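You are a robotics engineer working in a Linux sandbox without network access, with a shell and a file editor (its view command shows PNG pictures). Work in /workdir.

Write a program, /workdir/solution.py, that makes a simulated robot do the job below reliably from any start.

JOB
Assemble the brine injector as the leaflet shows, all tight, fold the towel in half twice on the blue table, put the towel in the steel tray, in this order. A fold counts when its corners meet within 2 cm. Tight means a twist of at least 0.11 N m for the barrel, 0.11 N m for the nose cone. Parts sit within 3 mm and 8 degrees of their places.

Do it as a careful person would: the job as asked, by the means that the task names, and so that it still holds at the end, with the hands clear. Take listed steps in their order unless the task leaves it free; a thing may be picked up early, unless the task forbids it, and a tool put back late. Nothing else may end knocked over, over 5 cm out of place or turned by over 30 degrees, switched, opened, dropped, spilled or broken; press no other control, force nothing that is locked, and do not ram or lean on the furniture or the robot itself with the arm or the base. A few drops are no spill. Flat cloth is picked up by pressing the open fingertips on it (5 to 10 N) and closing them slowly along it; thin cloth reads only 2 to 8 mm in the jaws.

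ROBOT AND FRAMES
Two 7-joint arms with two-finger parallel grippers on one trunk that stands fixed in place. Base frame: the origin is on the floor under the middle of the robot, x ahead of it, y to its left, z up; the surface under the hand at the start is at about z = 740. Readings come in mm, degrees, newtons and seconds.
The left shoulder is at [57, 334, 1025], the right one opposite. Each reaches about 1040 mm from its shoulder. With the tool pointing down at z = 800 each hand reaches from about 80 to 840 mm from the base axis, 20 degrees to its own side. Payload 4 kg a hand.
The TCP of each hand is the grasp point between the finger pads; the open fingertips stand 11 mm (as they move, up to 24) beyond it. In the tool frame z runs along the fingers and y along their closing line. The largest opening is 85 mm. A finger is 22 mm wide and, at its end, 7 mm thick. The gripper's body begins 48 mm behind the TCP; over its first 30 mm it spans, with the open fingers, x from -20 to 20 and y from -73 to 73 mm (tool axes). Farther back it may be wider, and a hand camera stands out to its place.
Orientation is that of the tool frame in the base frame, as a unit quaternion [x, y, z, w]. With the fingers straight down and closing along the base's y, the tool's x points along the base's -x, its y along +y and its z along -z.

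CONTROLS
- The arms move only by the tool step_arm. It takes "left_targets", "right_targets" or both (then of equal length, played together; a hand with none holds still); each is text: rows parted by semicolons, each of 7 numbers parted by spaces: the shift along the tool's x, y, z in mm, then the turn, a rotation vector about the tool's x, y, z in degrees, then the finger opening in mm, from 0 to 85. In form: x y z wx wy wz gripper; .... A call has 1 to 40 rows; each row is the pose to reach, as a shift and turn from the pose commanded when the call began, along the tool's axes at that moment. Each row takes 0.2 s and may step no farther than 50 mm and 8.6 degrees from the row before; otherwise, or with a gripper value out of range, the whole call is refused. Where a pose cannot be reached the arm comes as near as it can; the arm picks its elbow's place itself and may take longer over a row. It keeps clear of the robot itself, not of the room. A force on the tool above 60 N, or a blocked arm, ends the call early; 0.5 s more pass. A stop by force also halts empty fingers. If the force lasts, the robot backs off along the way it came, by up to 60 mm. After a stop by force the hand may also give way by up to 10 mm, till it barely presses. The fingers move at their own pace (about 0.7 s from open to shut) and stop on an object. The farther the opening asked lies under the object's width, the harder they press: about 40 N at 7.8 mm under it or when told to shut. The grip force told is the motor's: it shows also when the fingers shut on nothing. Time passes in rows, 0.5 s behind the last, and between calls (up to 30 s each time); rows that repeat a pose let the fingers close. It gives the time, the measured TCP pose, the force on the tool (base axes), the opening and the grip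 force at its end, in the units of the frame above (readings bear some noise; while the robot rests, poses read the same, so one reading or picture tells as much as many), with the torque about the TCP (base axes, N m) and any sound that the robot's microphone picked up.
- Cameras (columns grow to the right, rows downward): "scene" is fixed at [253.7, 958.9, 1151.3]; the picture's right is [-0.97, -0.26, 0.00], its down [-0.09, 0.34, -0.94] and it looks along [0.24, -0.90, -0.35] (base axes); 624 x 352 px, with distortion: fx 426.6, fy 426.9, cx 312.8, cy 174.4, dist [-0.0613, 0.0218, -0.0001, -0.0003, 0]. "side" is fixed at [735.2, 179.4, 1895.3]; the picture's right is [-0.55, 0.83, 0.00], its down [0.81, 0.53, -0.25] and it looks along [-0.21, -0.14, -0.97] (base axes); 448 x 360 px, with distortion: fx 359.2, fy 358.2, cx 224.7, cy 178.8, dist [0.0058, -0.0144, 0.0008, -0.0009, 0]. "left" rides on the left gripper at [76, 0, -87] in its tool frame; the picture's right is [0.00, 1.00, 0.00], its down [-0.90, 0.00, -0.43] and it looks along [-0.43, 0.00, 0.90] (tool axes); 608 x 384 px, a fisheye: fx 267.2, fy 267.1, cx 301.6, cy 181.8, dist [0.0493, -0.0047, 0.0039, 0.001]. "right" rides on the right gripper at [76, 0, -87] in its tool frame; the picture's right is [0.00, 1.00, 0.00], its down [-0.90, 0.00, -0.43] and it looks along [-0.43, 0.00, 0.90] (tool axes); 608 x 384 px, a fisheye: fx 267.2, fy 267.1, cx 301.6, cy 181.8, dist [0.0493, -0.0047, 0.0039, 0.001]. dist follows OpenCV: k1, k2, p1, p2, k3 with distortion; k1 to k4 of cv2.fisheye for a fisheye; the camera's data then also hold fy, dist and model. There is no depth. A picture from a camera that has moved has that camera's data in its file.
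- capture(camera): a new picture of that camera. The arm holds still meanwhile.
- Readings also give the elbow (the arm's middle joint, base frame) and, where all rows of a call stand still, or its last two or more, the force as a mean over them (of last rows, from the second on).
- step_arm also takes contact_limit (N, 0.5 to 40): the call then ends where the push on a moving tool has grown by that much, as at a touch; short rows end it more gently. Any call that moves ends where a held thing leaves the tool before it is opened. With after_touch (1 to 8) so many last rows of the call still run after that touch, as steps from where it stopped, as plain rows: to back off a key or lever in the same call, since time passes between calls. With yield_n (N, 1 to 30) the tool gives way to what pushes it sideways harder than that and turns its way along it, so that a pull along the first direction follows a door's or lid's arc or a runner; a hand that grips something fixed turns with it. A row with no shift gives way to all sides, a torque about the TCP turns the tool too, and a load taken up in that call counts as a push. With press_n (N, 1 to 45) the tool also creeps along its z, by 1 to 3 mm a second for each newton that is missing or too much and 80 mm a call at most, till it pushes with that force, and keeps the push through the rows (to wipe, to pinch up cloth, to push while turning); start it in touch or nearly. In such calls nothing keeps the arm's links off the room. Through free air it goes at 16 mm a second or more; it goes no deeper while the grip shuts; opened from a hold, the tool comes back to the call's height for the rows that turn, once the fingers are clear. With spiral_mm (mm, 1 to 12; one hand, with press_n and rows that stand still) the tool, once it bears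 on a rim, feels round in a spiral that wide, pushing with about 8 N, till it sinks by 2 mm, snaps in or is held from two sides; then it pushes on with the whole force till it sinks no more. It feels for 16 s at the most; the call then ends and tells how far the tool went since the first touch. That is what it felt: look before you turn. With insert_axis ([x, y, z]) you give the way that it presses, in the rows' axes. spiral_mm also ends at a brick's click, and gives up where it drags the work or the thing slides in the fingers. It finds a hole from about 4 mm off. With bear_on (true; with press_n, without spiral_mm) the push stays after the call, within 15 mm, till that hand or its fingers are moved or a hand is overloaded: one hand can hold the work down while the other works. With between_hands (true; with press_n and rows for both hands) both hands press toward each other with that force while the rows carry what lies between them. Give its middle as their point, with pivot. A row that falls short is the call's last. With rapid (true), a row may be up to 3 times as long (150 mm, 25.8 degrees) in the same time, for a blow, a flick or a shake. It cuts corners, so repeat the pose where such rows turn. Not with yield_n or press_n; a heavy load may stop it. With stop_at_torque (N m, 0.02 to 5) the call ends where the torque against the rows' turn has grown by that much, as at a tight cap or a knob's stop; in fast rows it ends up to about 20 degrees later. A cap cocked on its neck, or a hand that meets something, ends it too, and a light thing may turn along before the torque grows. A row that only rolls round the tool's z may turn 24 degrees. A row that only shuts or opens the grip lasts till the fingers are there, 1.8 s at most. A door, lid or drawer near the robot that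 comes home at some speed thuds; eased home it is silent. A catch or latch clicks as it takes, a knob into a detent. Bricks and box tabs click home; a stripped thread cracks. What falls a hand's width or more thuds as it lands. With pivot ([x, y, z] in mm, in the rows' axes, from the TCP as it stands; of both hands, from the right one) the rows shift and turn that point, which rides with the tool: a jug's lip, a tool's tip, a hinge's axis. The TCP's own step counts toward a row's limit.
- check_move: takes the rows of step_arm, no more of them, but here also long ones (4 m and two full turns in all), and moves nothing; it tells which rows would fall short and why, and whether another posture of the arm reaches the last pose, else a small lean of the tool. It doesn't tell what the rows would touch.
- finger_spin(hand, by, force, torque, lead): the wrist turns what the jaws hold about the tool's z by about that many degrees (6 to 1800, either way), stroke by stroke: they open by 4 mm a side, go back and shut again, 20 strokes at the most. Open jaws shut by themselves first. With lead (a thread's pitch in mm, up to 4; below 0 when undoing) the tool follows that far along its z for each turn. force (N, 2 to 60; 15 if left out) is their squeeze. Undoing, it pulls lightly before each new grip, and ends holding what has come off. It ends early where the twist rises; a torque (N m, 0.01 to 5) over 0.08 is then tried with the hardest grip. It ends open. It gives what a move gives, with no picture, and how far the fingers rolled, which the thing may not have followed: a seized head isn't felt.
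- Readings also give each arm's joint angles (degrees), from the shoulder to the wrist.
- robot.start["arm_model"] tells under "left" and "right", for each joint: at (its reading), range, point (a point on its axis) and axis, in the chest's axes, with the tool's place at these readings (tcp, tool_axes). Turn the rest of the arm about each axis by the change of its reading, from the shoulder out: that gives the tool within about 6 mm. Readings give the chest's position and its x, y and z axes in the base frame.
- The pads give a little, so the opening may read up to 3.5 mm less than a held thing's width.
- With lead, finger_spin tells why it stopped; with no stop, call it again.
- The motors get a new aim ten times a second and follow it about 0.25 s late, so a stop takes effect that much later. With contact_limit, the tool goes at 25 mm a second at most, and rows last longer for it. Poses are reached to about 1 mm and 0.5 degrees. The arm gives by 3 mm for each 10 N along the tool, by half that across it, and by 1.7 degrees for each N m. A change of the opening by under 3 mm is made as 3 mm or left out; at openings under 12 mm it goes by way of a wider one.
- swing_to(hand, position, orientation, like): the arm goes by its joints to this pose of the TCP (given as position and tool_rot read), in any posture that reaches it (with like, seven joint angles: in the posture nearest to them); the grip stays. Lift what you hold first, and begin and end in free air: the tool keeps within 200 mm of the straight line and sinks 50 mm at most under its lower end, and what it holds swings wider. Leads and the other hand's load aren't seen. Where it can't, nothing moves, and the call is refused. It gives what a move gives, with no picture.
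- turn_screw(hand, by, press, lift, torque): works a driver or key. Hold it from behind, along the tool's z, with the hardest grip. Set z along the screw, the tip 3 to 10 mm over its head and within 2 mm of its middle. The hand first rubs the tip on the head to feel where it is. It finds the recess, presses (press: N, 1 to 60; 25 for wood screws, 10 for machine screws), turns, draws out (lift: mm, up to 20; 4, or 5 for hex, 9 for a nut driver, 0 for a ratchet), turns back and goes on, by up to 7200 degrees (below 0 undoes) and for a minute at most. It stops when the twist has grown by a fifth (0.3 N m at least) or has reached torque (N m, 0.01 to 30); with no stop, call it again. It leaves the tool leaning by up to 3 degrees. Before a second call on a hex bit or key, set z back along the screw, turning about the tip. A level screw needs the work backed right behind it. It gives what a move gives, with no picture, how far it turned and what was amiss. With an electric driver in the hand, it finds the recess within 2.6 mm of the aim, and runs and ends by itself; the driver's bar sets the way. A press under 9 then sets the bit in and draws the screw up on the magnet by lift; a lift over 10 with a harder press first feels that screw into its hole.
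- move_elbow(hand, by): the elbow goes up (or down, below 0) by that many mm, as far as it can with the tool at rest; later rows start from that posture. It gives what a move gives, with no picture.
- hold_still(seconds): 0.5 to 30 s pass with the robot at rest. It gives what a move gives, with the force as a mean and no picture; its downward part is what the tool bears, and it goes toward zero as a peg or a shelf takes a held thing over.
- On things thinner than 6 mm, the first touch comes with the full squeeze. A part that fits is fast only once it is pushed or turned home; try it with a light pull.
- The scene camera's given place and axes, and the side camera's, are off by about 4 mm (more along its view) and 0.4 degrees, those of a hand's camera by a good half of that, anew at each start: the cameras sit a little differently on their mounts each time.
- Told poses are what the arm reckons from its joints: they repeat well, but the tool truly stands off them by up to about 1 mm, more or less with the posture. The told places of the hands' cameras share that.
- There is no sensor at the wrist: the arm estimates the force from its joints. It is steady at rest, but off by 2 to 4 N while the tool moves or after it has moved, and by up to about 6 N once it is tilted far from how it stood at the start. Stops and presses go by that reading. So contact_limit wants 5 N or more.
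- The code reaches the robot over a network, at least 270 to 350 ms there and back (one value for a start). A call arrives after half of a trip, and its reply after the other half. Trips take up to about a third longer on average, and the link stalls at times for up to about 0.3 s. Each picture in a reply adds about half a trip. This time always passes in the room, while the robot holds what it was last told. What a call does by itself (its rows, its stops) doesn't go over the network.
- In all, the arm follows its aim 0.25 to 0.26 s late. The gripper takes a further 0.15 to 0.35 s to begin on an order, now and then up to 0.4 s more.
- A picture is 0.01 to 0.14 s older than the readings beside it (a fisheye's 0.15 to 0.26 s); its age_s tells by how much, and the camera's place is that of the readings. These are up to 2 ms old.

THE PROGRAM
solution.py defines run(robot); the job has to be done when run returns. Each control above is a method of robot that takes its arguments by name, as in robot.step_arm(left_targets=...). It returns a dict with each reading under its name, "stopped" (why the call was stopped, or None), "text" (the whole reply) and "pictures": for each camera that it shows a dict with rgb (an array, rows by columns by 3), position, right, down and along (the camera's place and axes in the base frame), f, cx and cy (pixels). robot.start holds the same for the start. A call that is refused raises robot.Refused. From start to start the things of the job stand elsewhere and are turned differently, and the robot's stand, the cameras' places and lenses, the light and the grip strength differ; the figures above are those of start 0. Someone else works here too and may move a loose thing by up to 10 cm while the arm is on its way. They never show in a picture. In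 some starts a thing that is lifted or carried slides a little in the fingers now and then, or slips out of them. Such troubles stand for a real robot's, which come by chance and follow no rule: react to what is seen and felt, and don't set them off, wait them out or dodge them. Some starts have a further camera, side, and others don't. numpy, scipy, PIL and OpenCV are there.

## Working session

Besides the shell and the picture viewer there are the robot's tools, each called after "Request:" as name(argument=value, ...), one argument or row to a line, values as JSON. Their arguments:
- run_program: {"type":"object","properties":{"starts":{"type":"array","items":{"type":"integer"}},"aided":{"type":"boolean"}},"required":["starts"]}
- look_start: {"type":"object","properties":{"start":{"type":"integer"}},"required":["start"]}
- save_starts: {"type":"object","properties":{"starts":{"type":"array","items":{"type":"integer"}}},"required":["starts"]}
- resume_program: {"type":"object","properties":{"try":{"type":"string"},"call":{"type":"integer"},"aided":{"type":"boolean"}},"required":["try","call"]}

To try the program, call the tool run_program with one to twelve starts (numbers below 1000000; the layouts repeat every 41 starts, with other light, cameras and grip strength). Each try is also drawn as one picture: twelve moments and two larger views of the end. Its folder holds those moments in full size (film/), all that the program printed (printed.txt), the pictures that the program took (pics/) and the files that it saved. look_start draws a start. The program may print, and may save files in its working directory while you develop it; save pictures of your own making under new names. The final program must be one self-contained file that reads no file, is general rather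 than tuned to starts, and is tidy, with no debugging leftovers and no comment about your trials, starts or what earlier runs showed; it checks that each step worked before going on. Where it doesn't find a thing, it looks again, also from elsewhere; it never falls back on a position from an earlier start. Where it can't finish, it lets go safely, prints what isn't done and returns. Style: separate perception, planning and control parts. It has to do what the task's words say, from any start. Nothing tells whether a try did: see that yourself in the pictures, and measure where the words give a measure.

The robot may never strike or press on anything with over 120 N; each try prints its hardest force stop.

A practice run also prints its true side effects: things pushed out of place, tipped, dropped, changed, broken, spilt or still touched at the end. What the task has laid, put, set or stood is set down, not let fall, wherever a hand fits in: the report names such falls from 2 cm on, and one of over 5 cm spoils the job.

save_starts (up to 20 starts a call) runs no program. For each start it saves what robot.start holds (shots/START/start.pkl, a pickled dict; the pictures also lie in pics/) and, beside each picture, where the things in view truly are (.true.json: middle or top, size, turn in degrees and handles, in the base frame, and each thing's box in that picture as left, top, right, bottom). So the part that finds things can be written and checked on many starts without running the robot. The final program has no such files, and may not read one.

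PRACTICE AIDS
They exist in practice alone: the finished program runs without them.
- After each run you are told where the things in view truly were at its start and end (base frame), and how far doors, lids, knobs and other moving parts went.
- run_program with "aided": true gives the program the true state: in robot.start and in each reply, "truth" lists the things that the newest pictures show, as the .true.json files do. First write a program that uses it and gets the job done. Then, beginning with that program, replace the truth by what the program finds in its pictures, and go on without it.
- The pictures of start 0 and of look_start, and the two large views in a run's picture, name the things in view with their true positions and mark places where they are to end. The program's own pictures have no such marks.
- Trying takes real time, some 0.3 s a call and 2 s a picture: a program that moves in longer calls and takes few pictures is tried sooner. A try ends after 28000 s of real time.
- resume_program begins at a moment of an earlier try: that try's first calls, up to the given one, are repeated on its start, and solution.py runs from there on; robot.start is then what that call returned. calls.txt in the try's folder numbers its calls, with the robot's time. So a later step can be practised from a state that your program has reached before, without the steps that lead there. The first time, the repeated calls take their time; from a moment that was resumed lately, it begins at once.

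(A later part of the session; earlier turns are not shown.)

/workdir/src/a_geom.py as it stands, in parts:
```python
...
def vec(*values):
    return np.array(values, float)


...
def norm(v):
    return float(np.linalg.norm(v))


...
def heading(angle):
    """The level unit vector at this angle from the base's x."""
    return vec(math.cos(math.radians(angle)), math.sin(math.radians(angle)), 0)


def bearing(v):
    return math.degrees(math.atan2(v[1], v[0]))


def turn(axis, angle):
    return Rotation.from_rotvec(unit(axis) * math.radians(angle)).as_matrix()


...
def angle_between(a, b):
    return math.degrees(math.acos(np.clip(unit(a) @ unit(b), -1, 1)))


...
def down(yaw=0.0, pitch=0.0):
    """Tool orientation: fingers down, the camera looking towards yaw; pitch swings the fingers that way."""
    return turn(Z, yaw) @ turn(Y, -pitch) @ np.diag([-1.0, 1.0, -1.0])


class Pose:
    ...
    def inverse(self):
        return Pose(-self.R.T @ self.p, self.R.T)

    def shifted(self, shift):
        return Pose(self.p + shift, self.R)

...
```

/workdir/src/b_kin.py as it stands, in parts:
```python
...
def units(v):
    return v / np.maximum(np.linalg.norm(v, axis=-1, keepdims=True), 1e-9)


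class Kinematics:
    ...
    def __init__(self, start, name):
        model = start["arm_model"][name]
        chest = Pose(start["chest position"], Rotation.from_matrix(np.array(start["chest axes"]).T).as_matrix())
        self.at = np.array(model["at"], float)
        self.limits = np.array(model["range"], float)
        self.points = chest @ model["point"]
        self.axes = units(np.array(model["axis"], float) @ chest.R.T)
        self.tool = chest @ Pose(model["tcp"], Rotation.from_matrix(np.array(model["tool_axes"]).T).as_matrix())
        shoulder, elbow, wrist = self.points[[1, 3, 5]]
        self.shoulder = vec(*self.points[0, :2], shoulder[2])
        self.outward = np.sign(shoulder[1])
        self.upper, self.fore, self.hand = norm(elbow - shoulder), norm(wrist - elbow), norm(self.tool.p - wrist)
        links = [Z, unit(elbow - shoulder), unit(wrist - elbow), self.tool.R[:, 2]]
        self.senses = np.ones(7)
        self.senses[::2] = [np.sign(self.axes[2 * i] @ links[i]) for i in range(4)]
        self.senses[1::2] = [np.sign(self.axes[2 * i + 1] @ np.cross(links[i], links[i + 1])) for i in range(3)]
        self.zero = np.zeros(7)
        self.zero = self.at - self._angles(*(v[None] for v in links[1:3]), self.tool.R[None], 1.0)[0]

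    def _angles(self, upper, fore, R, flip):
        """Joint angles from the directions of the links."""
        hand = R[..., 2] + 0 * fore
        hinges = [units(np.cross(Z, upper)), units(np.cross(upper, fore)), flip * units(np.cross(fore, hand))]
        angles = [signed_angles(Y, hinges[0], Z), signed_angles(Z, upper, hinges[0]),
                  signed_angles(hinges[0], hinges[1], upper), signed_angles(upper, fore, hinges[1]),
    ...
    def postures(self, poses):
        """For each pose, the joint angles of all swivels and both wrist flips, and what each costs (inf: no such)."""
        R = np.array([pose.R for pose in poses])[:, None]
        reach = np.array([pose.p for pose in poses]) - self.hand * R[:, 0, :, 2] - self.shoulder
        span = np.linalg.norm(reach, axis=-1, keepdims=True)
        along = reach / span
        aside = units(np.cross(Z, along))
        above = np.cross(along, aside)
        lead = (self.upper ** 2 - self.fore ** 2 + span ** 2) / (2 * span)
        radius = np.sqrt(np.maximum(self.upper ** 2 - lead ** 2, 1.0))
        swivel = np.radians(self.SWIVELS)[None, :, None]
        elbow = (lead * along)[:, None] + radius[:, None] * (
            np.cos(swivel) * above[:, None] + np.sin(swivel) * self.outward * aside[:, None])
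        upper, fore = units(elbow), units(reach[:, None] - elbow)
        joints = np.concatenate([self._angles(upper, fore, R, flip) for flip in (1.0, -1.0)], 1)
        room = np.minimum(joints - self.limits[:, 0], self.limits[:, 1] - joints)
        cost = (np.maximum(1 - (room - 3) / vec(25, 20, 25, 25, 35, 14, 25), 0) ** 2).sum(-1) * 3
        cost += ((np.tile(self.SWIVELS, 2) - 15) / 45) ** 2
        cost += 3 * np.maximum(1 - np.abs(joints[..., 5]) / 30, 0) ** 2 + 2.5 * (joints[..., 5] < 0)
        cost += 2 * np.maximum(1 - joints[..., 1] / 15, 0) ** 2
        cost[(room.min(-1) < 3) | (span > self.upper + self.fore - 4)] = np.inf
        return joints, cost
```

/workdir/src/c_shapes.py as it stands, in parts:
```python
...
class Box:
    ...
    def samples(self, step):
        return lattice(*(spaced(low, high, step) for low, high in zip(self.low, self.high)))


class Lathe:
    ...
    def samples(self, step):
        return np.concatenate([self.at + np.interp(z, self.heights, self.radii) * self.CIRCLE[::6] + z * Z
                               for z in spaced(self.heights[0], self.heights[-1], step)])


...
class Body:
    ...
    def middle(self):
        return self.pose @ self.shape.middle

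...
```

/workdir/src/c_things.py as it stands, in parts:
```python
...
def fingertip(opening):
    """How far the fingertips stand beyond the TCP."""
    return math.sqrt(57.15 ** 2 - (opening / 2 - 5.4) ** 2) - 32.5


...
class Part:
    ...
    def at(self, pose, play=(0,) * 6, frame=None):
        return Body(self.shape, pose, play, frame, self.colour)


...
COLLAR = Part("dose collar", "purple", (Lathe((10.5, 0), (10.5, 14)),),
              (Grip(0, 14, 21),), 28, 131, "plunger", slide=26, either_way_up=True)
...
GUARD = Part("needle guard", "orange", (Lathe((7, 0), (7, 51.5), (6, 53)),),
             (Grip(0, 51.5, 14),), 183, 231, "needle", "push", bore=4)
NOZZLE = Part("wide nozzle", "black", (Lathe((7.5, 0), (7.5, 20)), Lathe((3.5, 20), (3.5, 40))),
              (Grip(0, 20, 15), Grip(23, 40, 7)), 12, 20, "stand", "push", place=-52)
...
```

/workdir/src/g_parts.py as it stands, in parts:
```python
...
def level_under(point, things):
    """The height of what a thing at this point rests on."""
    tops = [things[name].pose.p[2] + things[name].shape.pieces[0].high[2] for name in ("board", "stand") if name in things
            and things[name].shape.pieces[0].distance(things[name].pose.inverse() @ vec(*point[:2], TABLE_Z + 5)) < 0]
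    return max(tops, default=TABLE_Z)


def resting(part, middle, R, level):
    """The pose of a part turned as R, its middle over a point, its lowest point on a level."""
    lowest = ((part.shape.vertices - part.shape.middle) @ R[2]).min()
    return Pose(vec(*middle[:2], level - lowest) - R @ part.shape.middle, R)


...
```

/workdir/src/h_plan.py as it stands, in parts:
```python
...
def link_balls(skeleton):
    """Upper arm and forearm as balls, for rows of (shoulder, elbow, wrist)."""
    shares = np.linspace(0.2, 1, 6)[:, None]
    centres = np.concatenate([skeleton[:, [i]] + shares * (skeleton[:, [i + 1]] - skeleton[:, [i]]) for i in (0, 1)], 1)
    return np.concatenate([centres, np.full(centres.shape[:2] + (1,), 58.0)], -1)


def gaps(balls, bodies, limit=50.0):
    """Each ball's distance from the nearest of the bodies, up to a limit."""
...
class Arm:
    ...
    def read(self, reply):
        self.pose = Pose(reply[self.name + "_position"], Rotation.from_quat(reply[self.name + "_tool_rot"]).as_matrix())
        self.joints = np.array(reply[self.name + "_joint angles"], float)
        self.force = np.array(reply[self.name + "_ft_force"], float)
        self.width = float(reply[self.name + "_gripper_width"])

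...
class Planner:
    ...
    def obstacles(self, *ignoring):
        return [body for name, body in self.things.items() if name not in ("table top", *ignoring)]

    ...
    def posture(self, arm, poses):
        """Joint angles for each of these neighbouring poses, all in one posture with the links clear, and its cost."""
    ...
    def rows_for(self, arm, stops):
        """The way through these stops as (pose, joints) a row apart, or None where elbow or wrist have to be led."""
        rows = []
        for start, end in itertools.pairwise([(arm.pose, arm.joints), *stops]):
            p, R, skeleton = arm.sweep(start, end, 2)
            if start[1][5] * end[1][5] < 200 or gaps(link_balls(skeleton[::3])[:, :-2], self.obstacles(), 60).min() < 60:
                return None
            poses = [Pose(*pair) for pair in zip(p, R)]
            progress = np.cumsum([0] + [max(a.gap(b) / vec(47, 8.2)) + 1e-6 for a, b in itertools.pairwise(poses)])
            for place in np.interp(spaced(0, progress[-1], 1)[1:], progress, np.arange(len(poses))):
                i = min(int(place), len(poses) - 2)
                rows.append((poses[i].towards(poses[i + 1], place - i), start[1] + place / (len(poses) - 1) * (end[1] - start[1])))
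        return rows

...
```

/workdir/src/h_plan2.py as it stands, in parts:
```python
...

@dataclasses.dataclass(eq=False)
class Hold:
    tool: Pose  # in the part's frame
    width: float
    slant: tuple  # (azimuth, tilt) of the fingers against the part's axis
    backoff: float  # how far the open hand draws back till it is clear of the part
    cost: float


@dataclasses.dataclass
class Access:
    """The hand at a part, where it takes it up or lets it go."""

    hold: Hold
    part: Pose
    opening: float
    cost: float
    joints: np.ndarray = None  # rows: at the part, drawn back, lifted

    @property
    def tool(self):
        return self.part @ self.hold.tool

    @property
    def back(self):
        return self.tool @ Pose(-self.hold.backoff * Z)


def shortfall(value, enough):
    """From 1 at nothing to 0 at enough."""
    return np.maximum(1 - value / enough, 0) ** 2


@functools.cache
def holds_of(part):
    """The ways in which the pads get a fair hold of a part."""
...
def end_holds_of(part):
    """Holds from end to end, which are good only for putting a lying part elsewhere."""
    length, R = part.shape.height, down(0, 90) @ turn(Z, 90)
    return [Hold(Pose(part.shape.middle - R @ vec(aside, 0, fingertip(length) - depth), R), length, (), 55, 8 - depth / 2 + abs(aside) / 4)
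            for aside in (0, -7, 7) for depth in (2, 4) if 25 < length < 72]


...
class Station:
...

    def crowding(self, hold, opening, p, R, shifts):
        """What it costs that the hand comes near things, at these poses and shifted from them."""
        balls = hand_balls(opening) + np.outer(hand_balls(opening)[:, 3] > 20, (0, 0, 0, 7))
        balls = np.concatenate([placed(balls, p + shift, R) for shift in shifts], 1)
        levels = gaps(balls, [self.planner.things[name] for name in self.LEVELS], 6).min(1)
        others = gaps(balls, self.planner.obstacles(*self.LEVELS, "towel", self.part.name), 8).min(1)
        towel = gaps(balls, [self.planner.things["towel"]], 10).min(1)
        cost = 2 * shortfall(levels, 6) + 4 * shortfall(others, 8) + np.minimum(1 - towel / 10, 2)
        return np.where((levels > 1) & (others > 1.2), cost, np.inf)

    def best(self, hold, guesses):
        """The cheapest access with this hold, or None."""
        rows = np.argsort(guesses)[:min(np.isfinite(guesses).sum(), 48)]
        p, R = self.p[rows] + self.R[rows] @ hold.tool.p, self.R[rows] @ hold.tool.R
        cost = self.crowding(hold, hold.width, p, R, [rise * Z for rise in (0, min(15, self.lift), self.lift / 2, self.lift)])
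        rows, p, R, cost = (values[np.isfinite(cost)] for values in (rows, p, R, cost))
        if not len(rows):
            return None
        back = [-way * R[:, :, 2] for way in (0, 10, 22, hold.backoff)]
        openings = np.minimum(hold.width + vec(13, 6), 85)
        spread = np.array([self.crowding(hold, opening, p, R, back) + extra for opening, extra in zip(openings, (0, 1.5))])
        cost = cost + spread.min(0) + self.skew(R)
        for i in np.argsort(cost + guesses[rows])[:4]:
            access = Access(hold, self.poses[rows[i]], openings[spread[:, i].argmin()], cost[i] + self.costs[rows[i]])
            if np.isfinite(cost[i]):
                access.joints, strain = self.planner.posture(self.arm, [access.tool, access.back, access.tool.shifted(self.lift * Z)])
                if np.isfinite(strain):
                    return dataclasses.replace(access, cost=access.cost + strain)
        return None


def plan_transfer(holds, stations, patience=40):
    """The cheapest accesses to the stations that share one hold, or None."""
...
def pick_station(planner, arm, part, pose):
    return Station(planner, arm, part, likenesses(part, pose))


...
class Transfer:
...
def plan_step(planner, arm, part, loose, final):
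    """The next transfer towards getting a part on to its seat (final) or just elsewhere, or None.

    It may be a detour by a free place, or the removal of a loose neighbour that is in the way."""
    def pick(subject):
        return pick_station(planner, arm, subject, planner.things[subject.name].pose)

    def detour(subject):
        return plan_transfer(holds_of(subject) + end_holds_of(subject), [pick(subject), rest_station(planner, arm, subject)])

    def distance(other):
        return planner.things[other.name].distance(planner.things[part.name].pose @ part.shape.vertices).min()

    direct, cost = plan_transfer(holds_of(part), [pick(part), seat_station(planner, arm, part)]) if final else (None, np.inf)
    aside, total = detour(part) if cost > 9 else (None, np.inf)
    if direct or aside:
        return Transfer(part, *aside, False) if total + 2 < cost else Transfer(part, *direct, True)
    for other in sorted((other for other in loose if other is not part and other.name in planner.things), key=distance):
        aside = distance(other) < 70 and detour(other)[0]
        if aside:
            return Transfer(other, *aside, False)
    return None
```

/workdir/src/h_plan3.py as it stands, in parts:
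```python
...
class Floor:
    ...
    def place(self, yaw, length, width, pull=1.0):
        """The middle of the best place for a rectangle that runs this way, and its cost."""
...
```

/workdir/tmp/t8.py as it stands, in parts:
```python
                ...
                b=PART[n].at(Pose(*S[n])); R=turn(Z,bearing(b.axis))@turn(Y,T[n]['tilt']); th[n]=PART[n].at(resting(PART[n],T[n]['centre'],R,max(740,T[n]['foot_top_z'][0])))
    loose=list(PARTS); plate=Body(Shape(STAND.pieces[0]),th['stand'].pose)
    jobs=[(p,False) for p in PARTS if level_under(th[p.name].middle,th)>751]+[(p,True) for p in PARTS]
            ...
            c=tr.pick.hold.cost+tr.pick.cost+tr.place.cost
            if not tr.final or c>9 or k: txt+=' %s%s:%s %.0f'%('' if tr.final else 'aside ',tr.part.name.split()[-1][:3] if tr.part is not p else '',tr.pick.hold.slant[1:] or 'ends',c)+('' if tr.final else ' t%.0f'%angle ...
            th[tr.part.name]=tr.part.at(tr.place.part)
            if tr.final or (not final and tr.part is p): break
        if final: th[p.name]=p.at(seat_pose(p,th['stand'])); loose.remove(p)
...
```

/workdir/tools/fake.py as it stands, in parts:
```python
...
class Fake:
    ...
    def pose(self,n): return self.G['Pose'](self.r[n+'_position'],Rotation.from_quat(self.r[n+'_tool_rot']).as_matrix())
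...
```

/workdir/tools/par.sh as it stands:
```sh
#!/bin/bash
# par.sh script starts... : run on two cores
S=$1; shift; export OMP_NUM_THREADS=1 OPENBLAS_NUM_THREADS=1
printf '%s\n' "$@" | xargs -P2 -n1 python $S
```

```bash
cd /workdir; python - <<'E'
f='src/b_kin.py'; s=open(f).read()
s=s.replace('''        self.senses[1::2] = [np.sign(self.axes[2 * i + 1] @ np.cross(links[i], links[i + 1])) for i in range(3)]
        self.zero = np.zeros(7)
        self.zero = self.at - self._angles(*(v[None] for v in links[1:3]), self.tool.R[None], 1.0)[0]

    def _angles(self, upper, fore, R, flip):
        """Joint angles from the directions of the links."""
        hand = R[..., 2] + 0 * fore
        hinges = [units(np.cross(Z, upper)), units(np.cross(upper, fore)), flip * units(np.cross(fore, hand))]
''','''        bends = np.sign(self.at[1::2])
        self.senses[1::2] = bends * [np.sign(self.axes[2 * i + 1] @ np.cross(links[i], links[i + 1])) for i in range(3)]
        self.zero = np.zeros(7)
        self.zero = self.at - self._angles(*(v[None] for v in links[1:3]), self.tool.R[None], bends)[0]

    def _angles(self, upper, fore, R, bends):
        """Joint angles from the directions of the links and the way (1 or -1) that shoulder, elbow and wrist bend."""
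        links = [Z, upper, fore, R[..., 2] + 0 * fore]
        hinges = [bend * units(np.cross(*pair)) for bend, pair in zip(bends, itertools.pairwise(links))]
        hand = links[3]
''')
s=s.replace("self._angles(upper, fore, R, flip) for flip in (1.0, -1.0)","self._angles(upper, fore, R, (1, 1, flip)) for flip in (1, -1)")
open(f,'w').write(s)
f='src/h_plan.py'; s=open(f).read()
s=s.replace('''            if start[1][5] * end[1][5] < 200 or gaps(link_balls(skeleton[::3])[:, :-2], self.obstacles(), 60).min() < 60:
''','''            flips = start[1][1] < 0 or start[1][5] * end[1][5] < 200
            if flips or gaps(link_balls(skeleton[::3])[:, :-2], self.obstacles(), 60).min() < 60:
''')
open(f,'w').write(s)

f='src/h_plan2.py'; s=open(f).read()
s=s.replace("for aside in (0, -7, 7) for depth in (2, 4) if 25 < length < 72]","for aside in range(-8, 9, 2) for depth in (2, 4) if length < 72]")
s=s.replace('''@dataclasses.dataclass
class Transfer:
    part: Part
    pick: Access
    place: Access
    final: bool  # it ends on the part's seat
''','''@dataclasses.dataclass
class Transfer:
    part: Part
    pick: Access
    place: Access
    kind: str  # "seat", "aside", or "push" with the fingers shut


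def plan_push(planner, arm, part):
    """Pushing a part along with the shut fingers, out of a tight spot to where it can be taken, or None."""
    body, options = planner.things[part.name], []
    station, points = pick_station(planner, arm, part, body.pose), body.pose @ part.shape.samples(6)
    shut, floor = Hold(Pose(np.zeros(3)), 0.0, (), 70, 0), level_under(body.middle, planner.things)
    for angle, length in itertools.product(range(0, 360, 30), (25, 42)):
        way = planner.things["stand"].pose.R @ heading(angle)
        track = np.pad(points + np.linspace(0, length, 8)[:, None, None] * way, ((0, 0), (0, 0), (0, 1)))
        rubbing = -gaps(track + (0, 0, 2, 0), planner.obstacles(part.name, "towel"), 0).min()
        behind = vec(*body.middle[:2], floor + 3.5) - (((body.middle - points) @ way).max() + 13) * way
        tools = [Pose(behind + aside * np.cross(Z, way), down(bearing(way) + yaw)) @ Pose(-fingertip(0) * Z)
                 for aside in range(-10, 11) for yaw in (90, 270)]
        shifts = [*np.outer((15, 40, 70), Z), *np.outer(np.linspace(0, length + 5, 8), way), (length + 5) * way + 40 * Z]
        costs = station.crowding(0.0, np.array([t.p for t in tools]), np.array([t.R for t in tools]), shifts)
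        options += [(cost + rubbing + norm((t.p - behind)[:2]) / 5 + length / 20, t, length * way) for cost, t in zip(costs, tools) if rubbing < 7]
    tried = []
    for cost, tool, shift in sorted(options, key=lambda option: option[0]):
        joints, _ = planner.posture(arm, [tool, tool.shifted(70 * Z), tool.shifted(shift)]) if cost < np.inf else (None, 0)
        if joints is not None and not any(shift is other for other in tried):
            tried.append(shift)
            moved, hold = body.pose.shifted(shift), dataclasses.replace(shut, tool=body.pose.inverse() @ tool)
            if plan_transfer(holds_of(part) + end_holds_of(part), [pick_station(planner, arm, part, moved)], 1)[0]:
                return Transfer(part, Access(hold, body.pose, 0.0, cost, joints), Access(hold, moved, 0.0, cost, joints), "push")
    return None
''')
s=s.replace('''        options += [(cost + rubbing + norm((t.p - behind)[:2]) / 5 + length / 20, t, length * way) for cost, t in zip(costs, tools) if rubbing < 7]
''','''        shift = length * way
        options += [(cost + rubbing + norm((t.p - behind)[:2]) / 5 + length / 20, t, shift) for cost, t in zip(costs, tools) if rubbing < 7]
''')
s=s.replace('''        return Transfer(part, *aside, False) if total + 2 < cost else Transfer(part, *direct, True)
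    for other in sorted((other for other in loose if other is not part and other.name in planner.things), key=distance):
        aside = distance(other) < 70 and detour(other)[0]
        if aside:
            return Transfer(other, *aside, False)
    return None
''','''        return Transfer(part, *aside, "aside") if total + 2 < cost else Transfer(part, *direct, "seat")
    for other in sorted((other for other in loose if other is not part and other.name in planner.things), key=distance):
        aside = distance(other) < 25 and detour(other)[0]
        if aside:
            return Transfer(other, *aside, "aside")
    return plan_push(planner, arm, part)
''')
s=s.replace("It may be a detour by a free place, or the removal of a loose neighbour that is in the way.","It may be a detour by a free place, the removal of a loose neighbour that is in the way, or a push.")
s=s.replace("def crowding(self, hold, opening, p, R, shifts)","def crowding(self, opening, p, R, shifts)").replace("self.crowding(hold, ","self.crowding(")
open(f,'w').write(s)
f='tmp/t8.py'; s=open(f).read()
s=s.replace("not tr.final or c>9","tr.kind!='seat' or c>9").replace("'' if tr.final else 'aside '","tr.kind+' '").replace("('' if tr.final else ' t%.0f'%angle_between(tr.place.part.R[:,2],Z))","('' if tr.kind=='seat' else ' t%.0f'%angle_between(tr.place.part.R[:,2],Z) if tr.kind=='aside' else str((tr.place.part.p-tr.pick.part.p).round()))").replace("if tr.final or (not final and tr.part is p)","if tr.kind=='seat' or (not final and tr.part is p and tr.kind=='aside')")
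s=s.replace("    loose=list","""    for s_,p,yaw in((20,GUARD,-45),(39,NOZZLE,3),(31,COLLAR,-25),(39,COLLAR,-13),(10,COLLAR,-19)):
        if s==s_: th[p.name]=p.at(resting(p,T[p.name]['centre'],turn(Z,yaw)@turn(Y,90),level_under(np.array(T[p.name]['centre']),th)))
    loose=list""")
open(f,'w').write(s)
E
time tools/par.sh tmp/t8.py 10 14 20 26 31 39 12 29
```

```text
10 |guar aside :(-90,) 7 t90 |coll aside :(90,) 33 t90 aside :(-70,) 8 t0 seat :(12,) 2 15s |barr aside :(-55,) 9 t0 seat :(0,) 0
14 |nozz aside bar:(24,) 10 t90 push :ends 13[-42.   0.   0.] aside :(90,) 18 t90 17s |guar aside :ends 13 t90 seat :(90,) 3
26 |barr aside :(0,) 2 t0 |nozz aside :(-90,) 11 t90 seat :(24,) 4
20 |guar push :ends 8[-25.   0.   0.] aside :(-135,) 16 t90 6s |nozz seat :(24,) 10
31 |coll aside :ends 39 t90 aside :(-70,) 10 t0 seat :(12,) 2 16s |nozz seat :(-55,) 12
39 |nozz aside :ends 19 t90 |coll aside :(-90,) 37 t90 aside :(-70,) 9 t0 seat :(12,) 2 16s |nozz aside :(90,) 9 t90 seat :(24,) 5
12 |guar aside :(110,) 13 t90 |nozz seat :(45,) 9
29 |nozz aside :(-110,) 15 t90
real	1m35.069s
user	3m2.839s
sys	0m0.548s
```

```bash
cd /workdir; wc -l src/*.py; cat tools/build.sh
```

```text
   100 src/a_geom.py
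    85 src/b_kin.py
   100 src/c_shapes.py
   101 src/c_things.py
   157 src/d_view.py
   183 src/e_fit.py
   118 src/f_furniture.py
   230 src/g_parts.py
   183 src/g_towel.py
   275 src/h_plan.py
   266 src/h_plan2.py
   221 src/h_plan3.py
   163 src/i_control.py
    97 src/l_towel.py
  2279 total
#!/bin/sh
cd /workdir
if [ -n "$1" ]; then cat src/*.py exp/dbg.py "$@" > solution.py; else cat src/*.py > solution.py; fi
python -m py_compile solution.py && wc -l solution.py
```

```bash
cd /workdir; cat src/a_geom.py src/b_kin.py
```

```text
import contextlib
import copy
import dataclasses
import functools
import itertools
import math

import cv2
import numpy as np
from scipy import ndimage, spatial
from scipy.spatial.transform import Rotation

# ---------------------------------------------------------------------------
# Geometry (millimetres and degrees throughout)
# ---------------------------------------------------------------------------

X, Y, Z = np.eye(3)


def vec(*values):
    return np.array(values, float)


def unit(v):
    v = np.asarray(v, float)
    return v / max(np.linalg.norm(v), 1e-12)


def norm(v):
    return float(np.linalg.norm(v))


def wrap(angle, period=360.0):
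    return (angle + period / 2) % period - period / 2


def heading(angle):
    """The level unit vector at this angle from the base's x."""
    return vec(math.cos(math.radians(angle)), math.sin(math.radians(angle)), 0)


def bearing(v):
    return math.degrees(math.atan2(v[1], v[0]))


def turn(axis, angle):
    return Rotation.from_rotvec(unit(axis) * math.radians(angle)).as_matrix()


def rotvec(R):
    return Rotation.from_matrix(R).as_rotvec(degrees=True)


def from_rotvec(w):
    return Rotation.from_rotvec(np.asarray(w, float), degrees=True).as_matrix()


def angle_between(a, b):
    return math.degrees(math.acos(np.clip(unit(a) @ unit(b), -1, 1)))


def align(a, b):
    """The least rotation that takes direction a to direction b."""
    axis = np.cross(unit(a), unit(b))
    return np.eye(3) if norm(axis) < 1e-9 else turn(axis, angle_between(a, b))


def down(yaw=0.0, pitch=0.0):
    """Tool orientation: fingers down, the camera looking towards yaw; pitch swings the fingers that way."""
    return turn(Z, yaw) @ turn(Y, -pitch) @ np.diag([-1.0, 1.0, -1.0])


class Pose:
    def __init__(self, p, R=None):
        self.p = np.array(p, float)
        self.R = np.eye(3) if R is None else np.array(R, float)

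    def __matmul__(self, other):
        if isinstance(other, Pose):
            return Pose(self.p + self.R @ other.p, self.R @ other.R)
        return np.asarray(other, float) @ self.R.T + self.p

    def inverse(self):
        return Pose(-self.R.T @ self.p, self.R.T)

    def shifted(self, shift):
        return Pose(self.p + shift, self.R)

    def turned(self, R, about=None):
        about = self.p if about is None else about
        return Pose(about + R @ (self.p - about), R @ self.R)

    def towards(self, other, share):
        w = rotvec(self.R.T @ other.R)
        return Pose(self.p + share * (other.p - self.p), self.R @ from_rotvec(share * w))

    def gap(self, other):
        """Distance and angle to another pose."""
        return norm(other.p - self.p), norm(rotvec(self.R.T @ other.R))


def turns(axes, angles):
    """Rotation matrices for arrays of unit axes and angles."""
    return Rotation.from_rotvec(axes * np.asarray(angles, float)[..., None], degrees=True).as_matrix()


def signed_angles(a, b, axis):
    return np.degrees(np.arctan2((np.cross(a, b) * axis).sum(-1), (a * b).sum(-1)))


def units(v):
    return v / np.maximum(np.linalg.norm(v, axis=-1, keepdims=True), 1e-9)


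class Kinematics:
    """One arm: shoulder, elbow and wrist, with the elbow free to swivel."""

    SWIVELS = np.arange(-100.0, 101.0, 5.0)

    def __init__(self, start, name):
        model = start["arm_model"][name]
        chest = Pose(start["chest position"], Rotation.from_matrix(np.array(start["chest axes"]).T).as_matrix())
        self.at = np.array(model["at"], float)
        self.limits = np.array(model["range"], float)
        self.points = chest @ model["point"]
        self.axes = units(np.array(model["axis"], float) @ chest.R.T)
        self.tool = chest @ Pose(model["tcp"], Rotation.from_matrix(np.array(model["tool_axes"]).T).as_matrix())
        shoulder, elbow, wrist = self.points[[1, 3, 5]]
        self.shoulder = vec(*self.points[0, :2], shoulder[2])
        self.outward = np.sign(shoulder[1])
        self.upper, self.fore, self.hand = norm(elbow - shoulder), norm(wrist - elbow), norm(self.tool.p - wrist)
        links = [Z, unit(elbow - shoulder), unit(wrist - elbow), self.tool.R[:, 2]]
        self.senses = np.ones(7)
        self.senses[::2] = [np.sign(self.axes[2 * i] @ links[i]) for i in range(4)]
        bends = np.sign(self.at[1::2])
        self.senses[1::2] = bends * [np.sign(self.axes[2 * i + 1] @ np.cross(links[i], links[i + 1])) for i in range(3)]
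        self.zero = np.zeros(7)
        self.zero = self.at - self._angles(*(v[None] for v in links[1:3]), self.tool.R[None], bends)[0]

    def _angles(self, upper, fore, R, bends):
        """Joint angles from the directions of the links and the way (1 or -1) that shoulder, elbow and wrist bend."""
        links = [Z, upper, fore, R[..., 2] + 0 * fore]
        hinges = [bend * units(np.cross(*pair)) for bend, pair in zip(bends, itertools.pairwise(links))]
        hand = links[3]
        angles = [signed_angles(Y, hinges[0], Z), signed_angles(Z, upper, hinges[0]),
                  signed_angles(hinges[0], hinges[1], upper), signed_angles(upper, fore, hinges[1]),
                  signed_angles(hinges[1], hinges[2], fore), signed_angles(fore, hand, hinges[2]),
                  signed_angles(hinges[2], R[..., 1], hand)]
        return wrap(np.stack(angles, -1) * self.senses + self.zero)

    def forward(self, joints):
        """Tool positions, tool orientations and the (shoulder, elbow, wrist) points for rows of joint angles."""
        joints = np.atleast_2d(joints)
        R, p = np.tile(np.eye(3), (len(joints), 1, 1)), np.zeros((len(joints), 3))
        skeleton = []
        for i in range(7):
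            if i % 2:
                skeleton.append(R @ self.points[i] + p)
            step = turns(self.axes[i], joints[:, i] - self.at[i])
            p = p + np.einsum("nij,nj->ni", R, self.points[i] - step @ self.points[i])
            R = R @ step
        return R @ self.tool.p + p, R @ self.tool.R, np.stack(skeleton, 1)

    def postures(self, poses):
        """For each pose, the joint angles of all swivels and both wrist flips, and what each costs (inf: no such)."""
        R = np.array([pose.R for pose in poses])[:, None]
        reach = np.array([pose.p for pose in poses]) - self.hand * R[:, 0, :, 2] - self.shoulder
        span = np.linalg.norm(reach, axis=-1, keepdims=True)
        along = reach / span
        aside = units(np.cross(Z, along))
        above = np.cross(along, aside)
        lead = (self.upper ** 2 - self.fore ** 2 + span ** 2) / (2 * span)
        radius = np.sqrt(np.maximum(self.upper ** 2 - lead ** 2, 1.0))
        swivel = np.radians(self.SWIVELS)[None, :, None]
        elbow = (lead * along)[:, None] + radius[:, None] * (
            np.cos(swivel) * above[:, None] + np.sin(swivel) * self.outward * aside[:, None])
        upper, fore = units(elbow), units(reach[:, None] - elbow)
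        joints = np.concatenate([self._angles(upper, fore, R, (1, 1, flip)) for flip in (1, -1)], 1)
        room = np.minimum(joints - self.limits[:, 0], self.limits[:, 1] - joints)
        cost = (np.maximum(1 - (room - 3) / vec(25, 20, 25, 25, 35, 14, 25), 0) ** 2).sum(-1) * 3
        cost += ((np.tile(self.SWIVELS, 2) - 15) / 45) ** 2
        cost += 3 * np.maximum(1 - np.abs(joints[..., 5]) / 30, 0) ** 2 + 2.5 * (joints[..., 5] < 0)
        cost += 2 * np.maximum(1 - joints[..., 1] / 15, 0) ** 2
        cost[(room.min(-1) < 3) | (span > self.upper + self.fore - 4)] = np.inf
        return joints, cost
```

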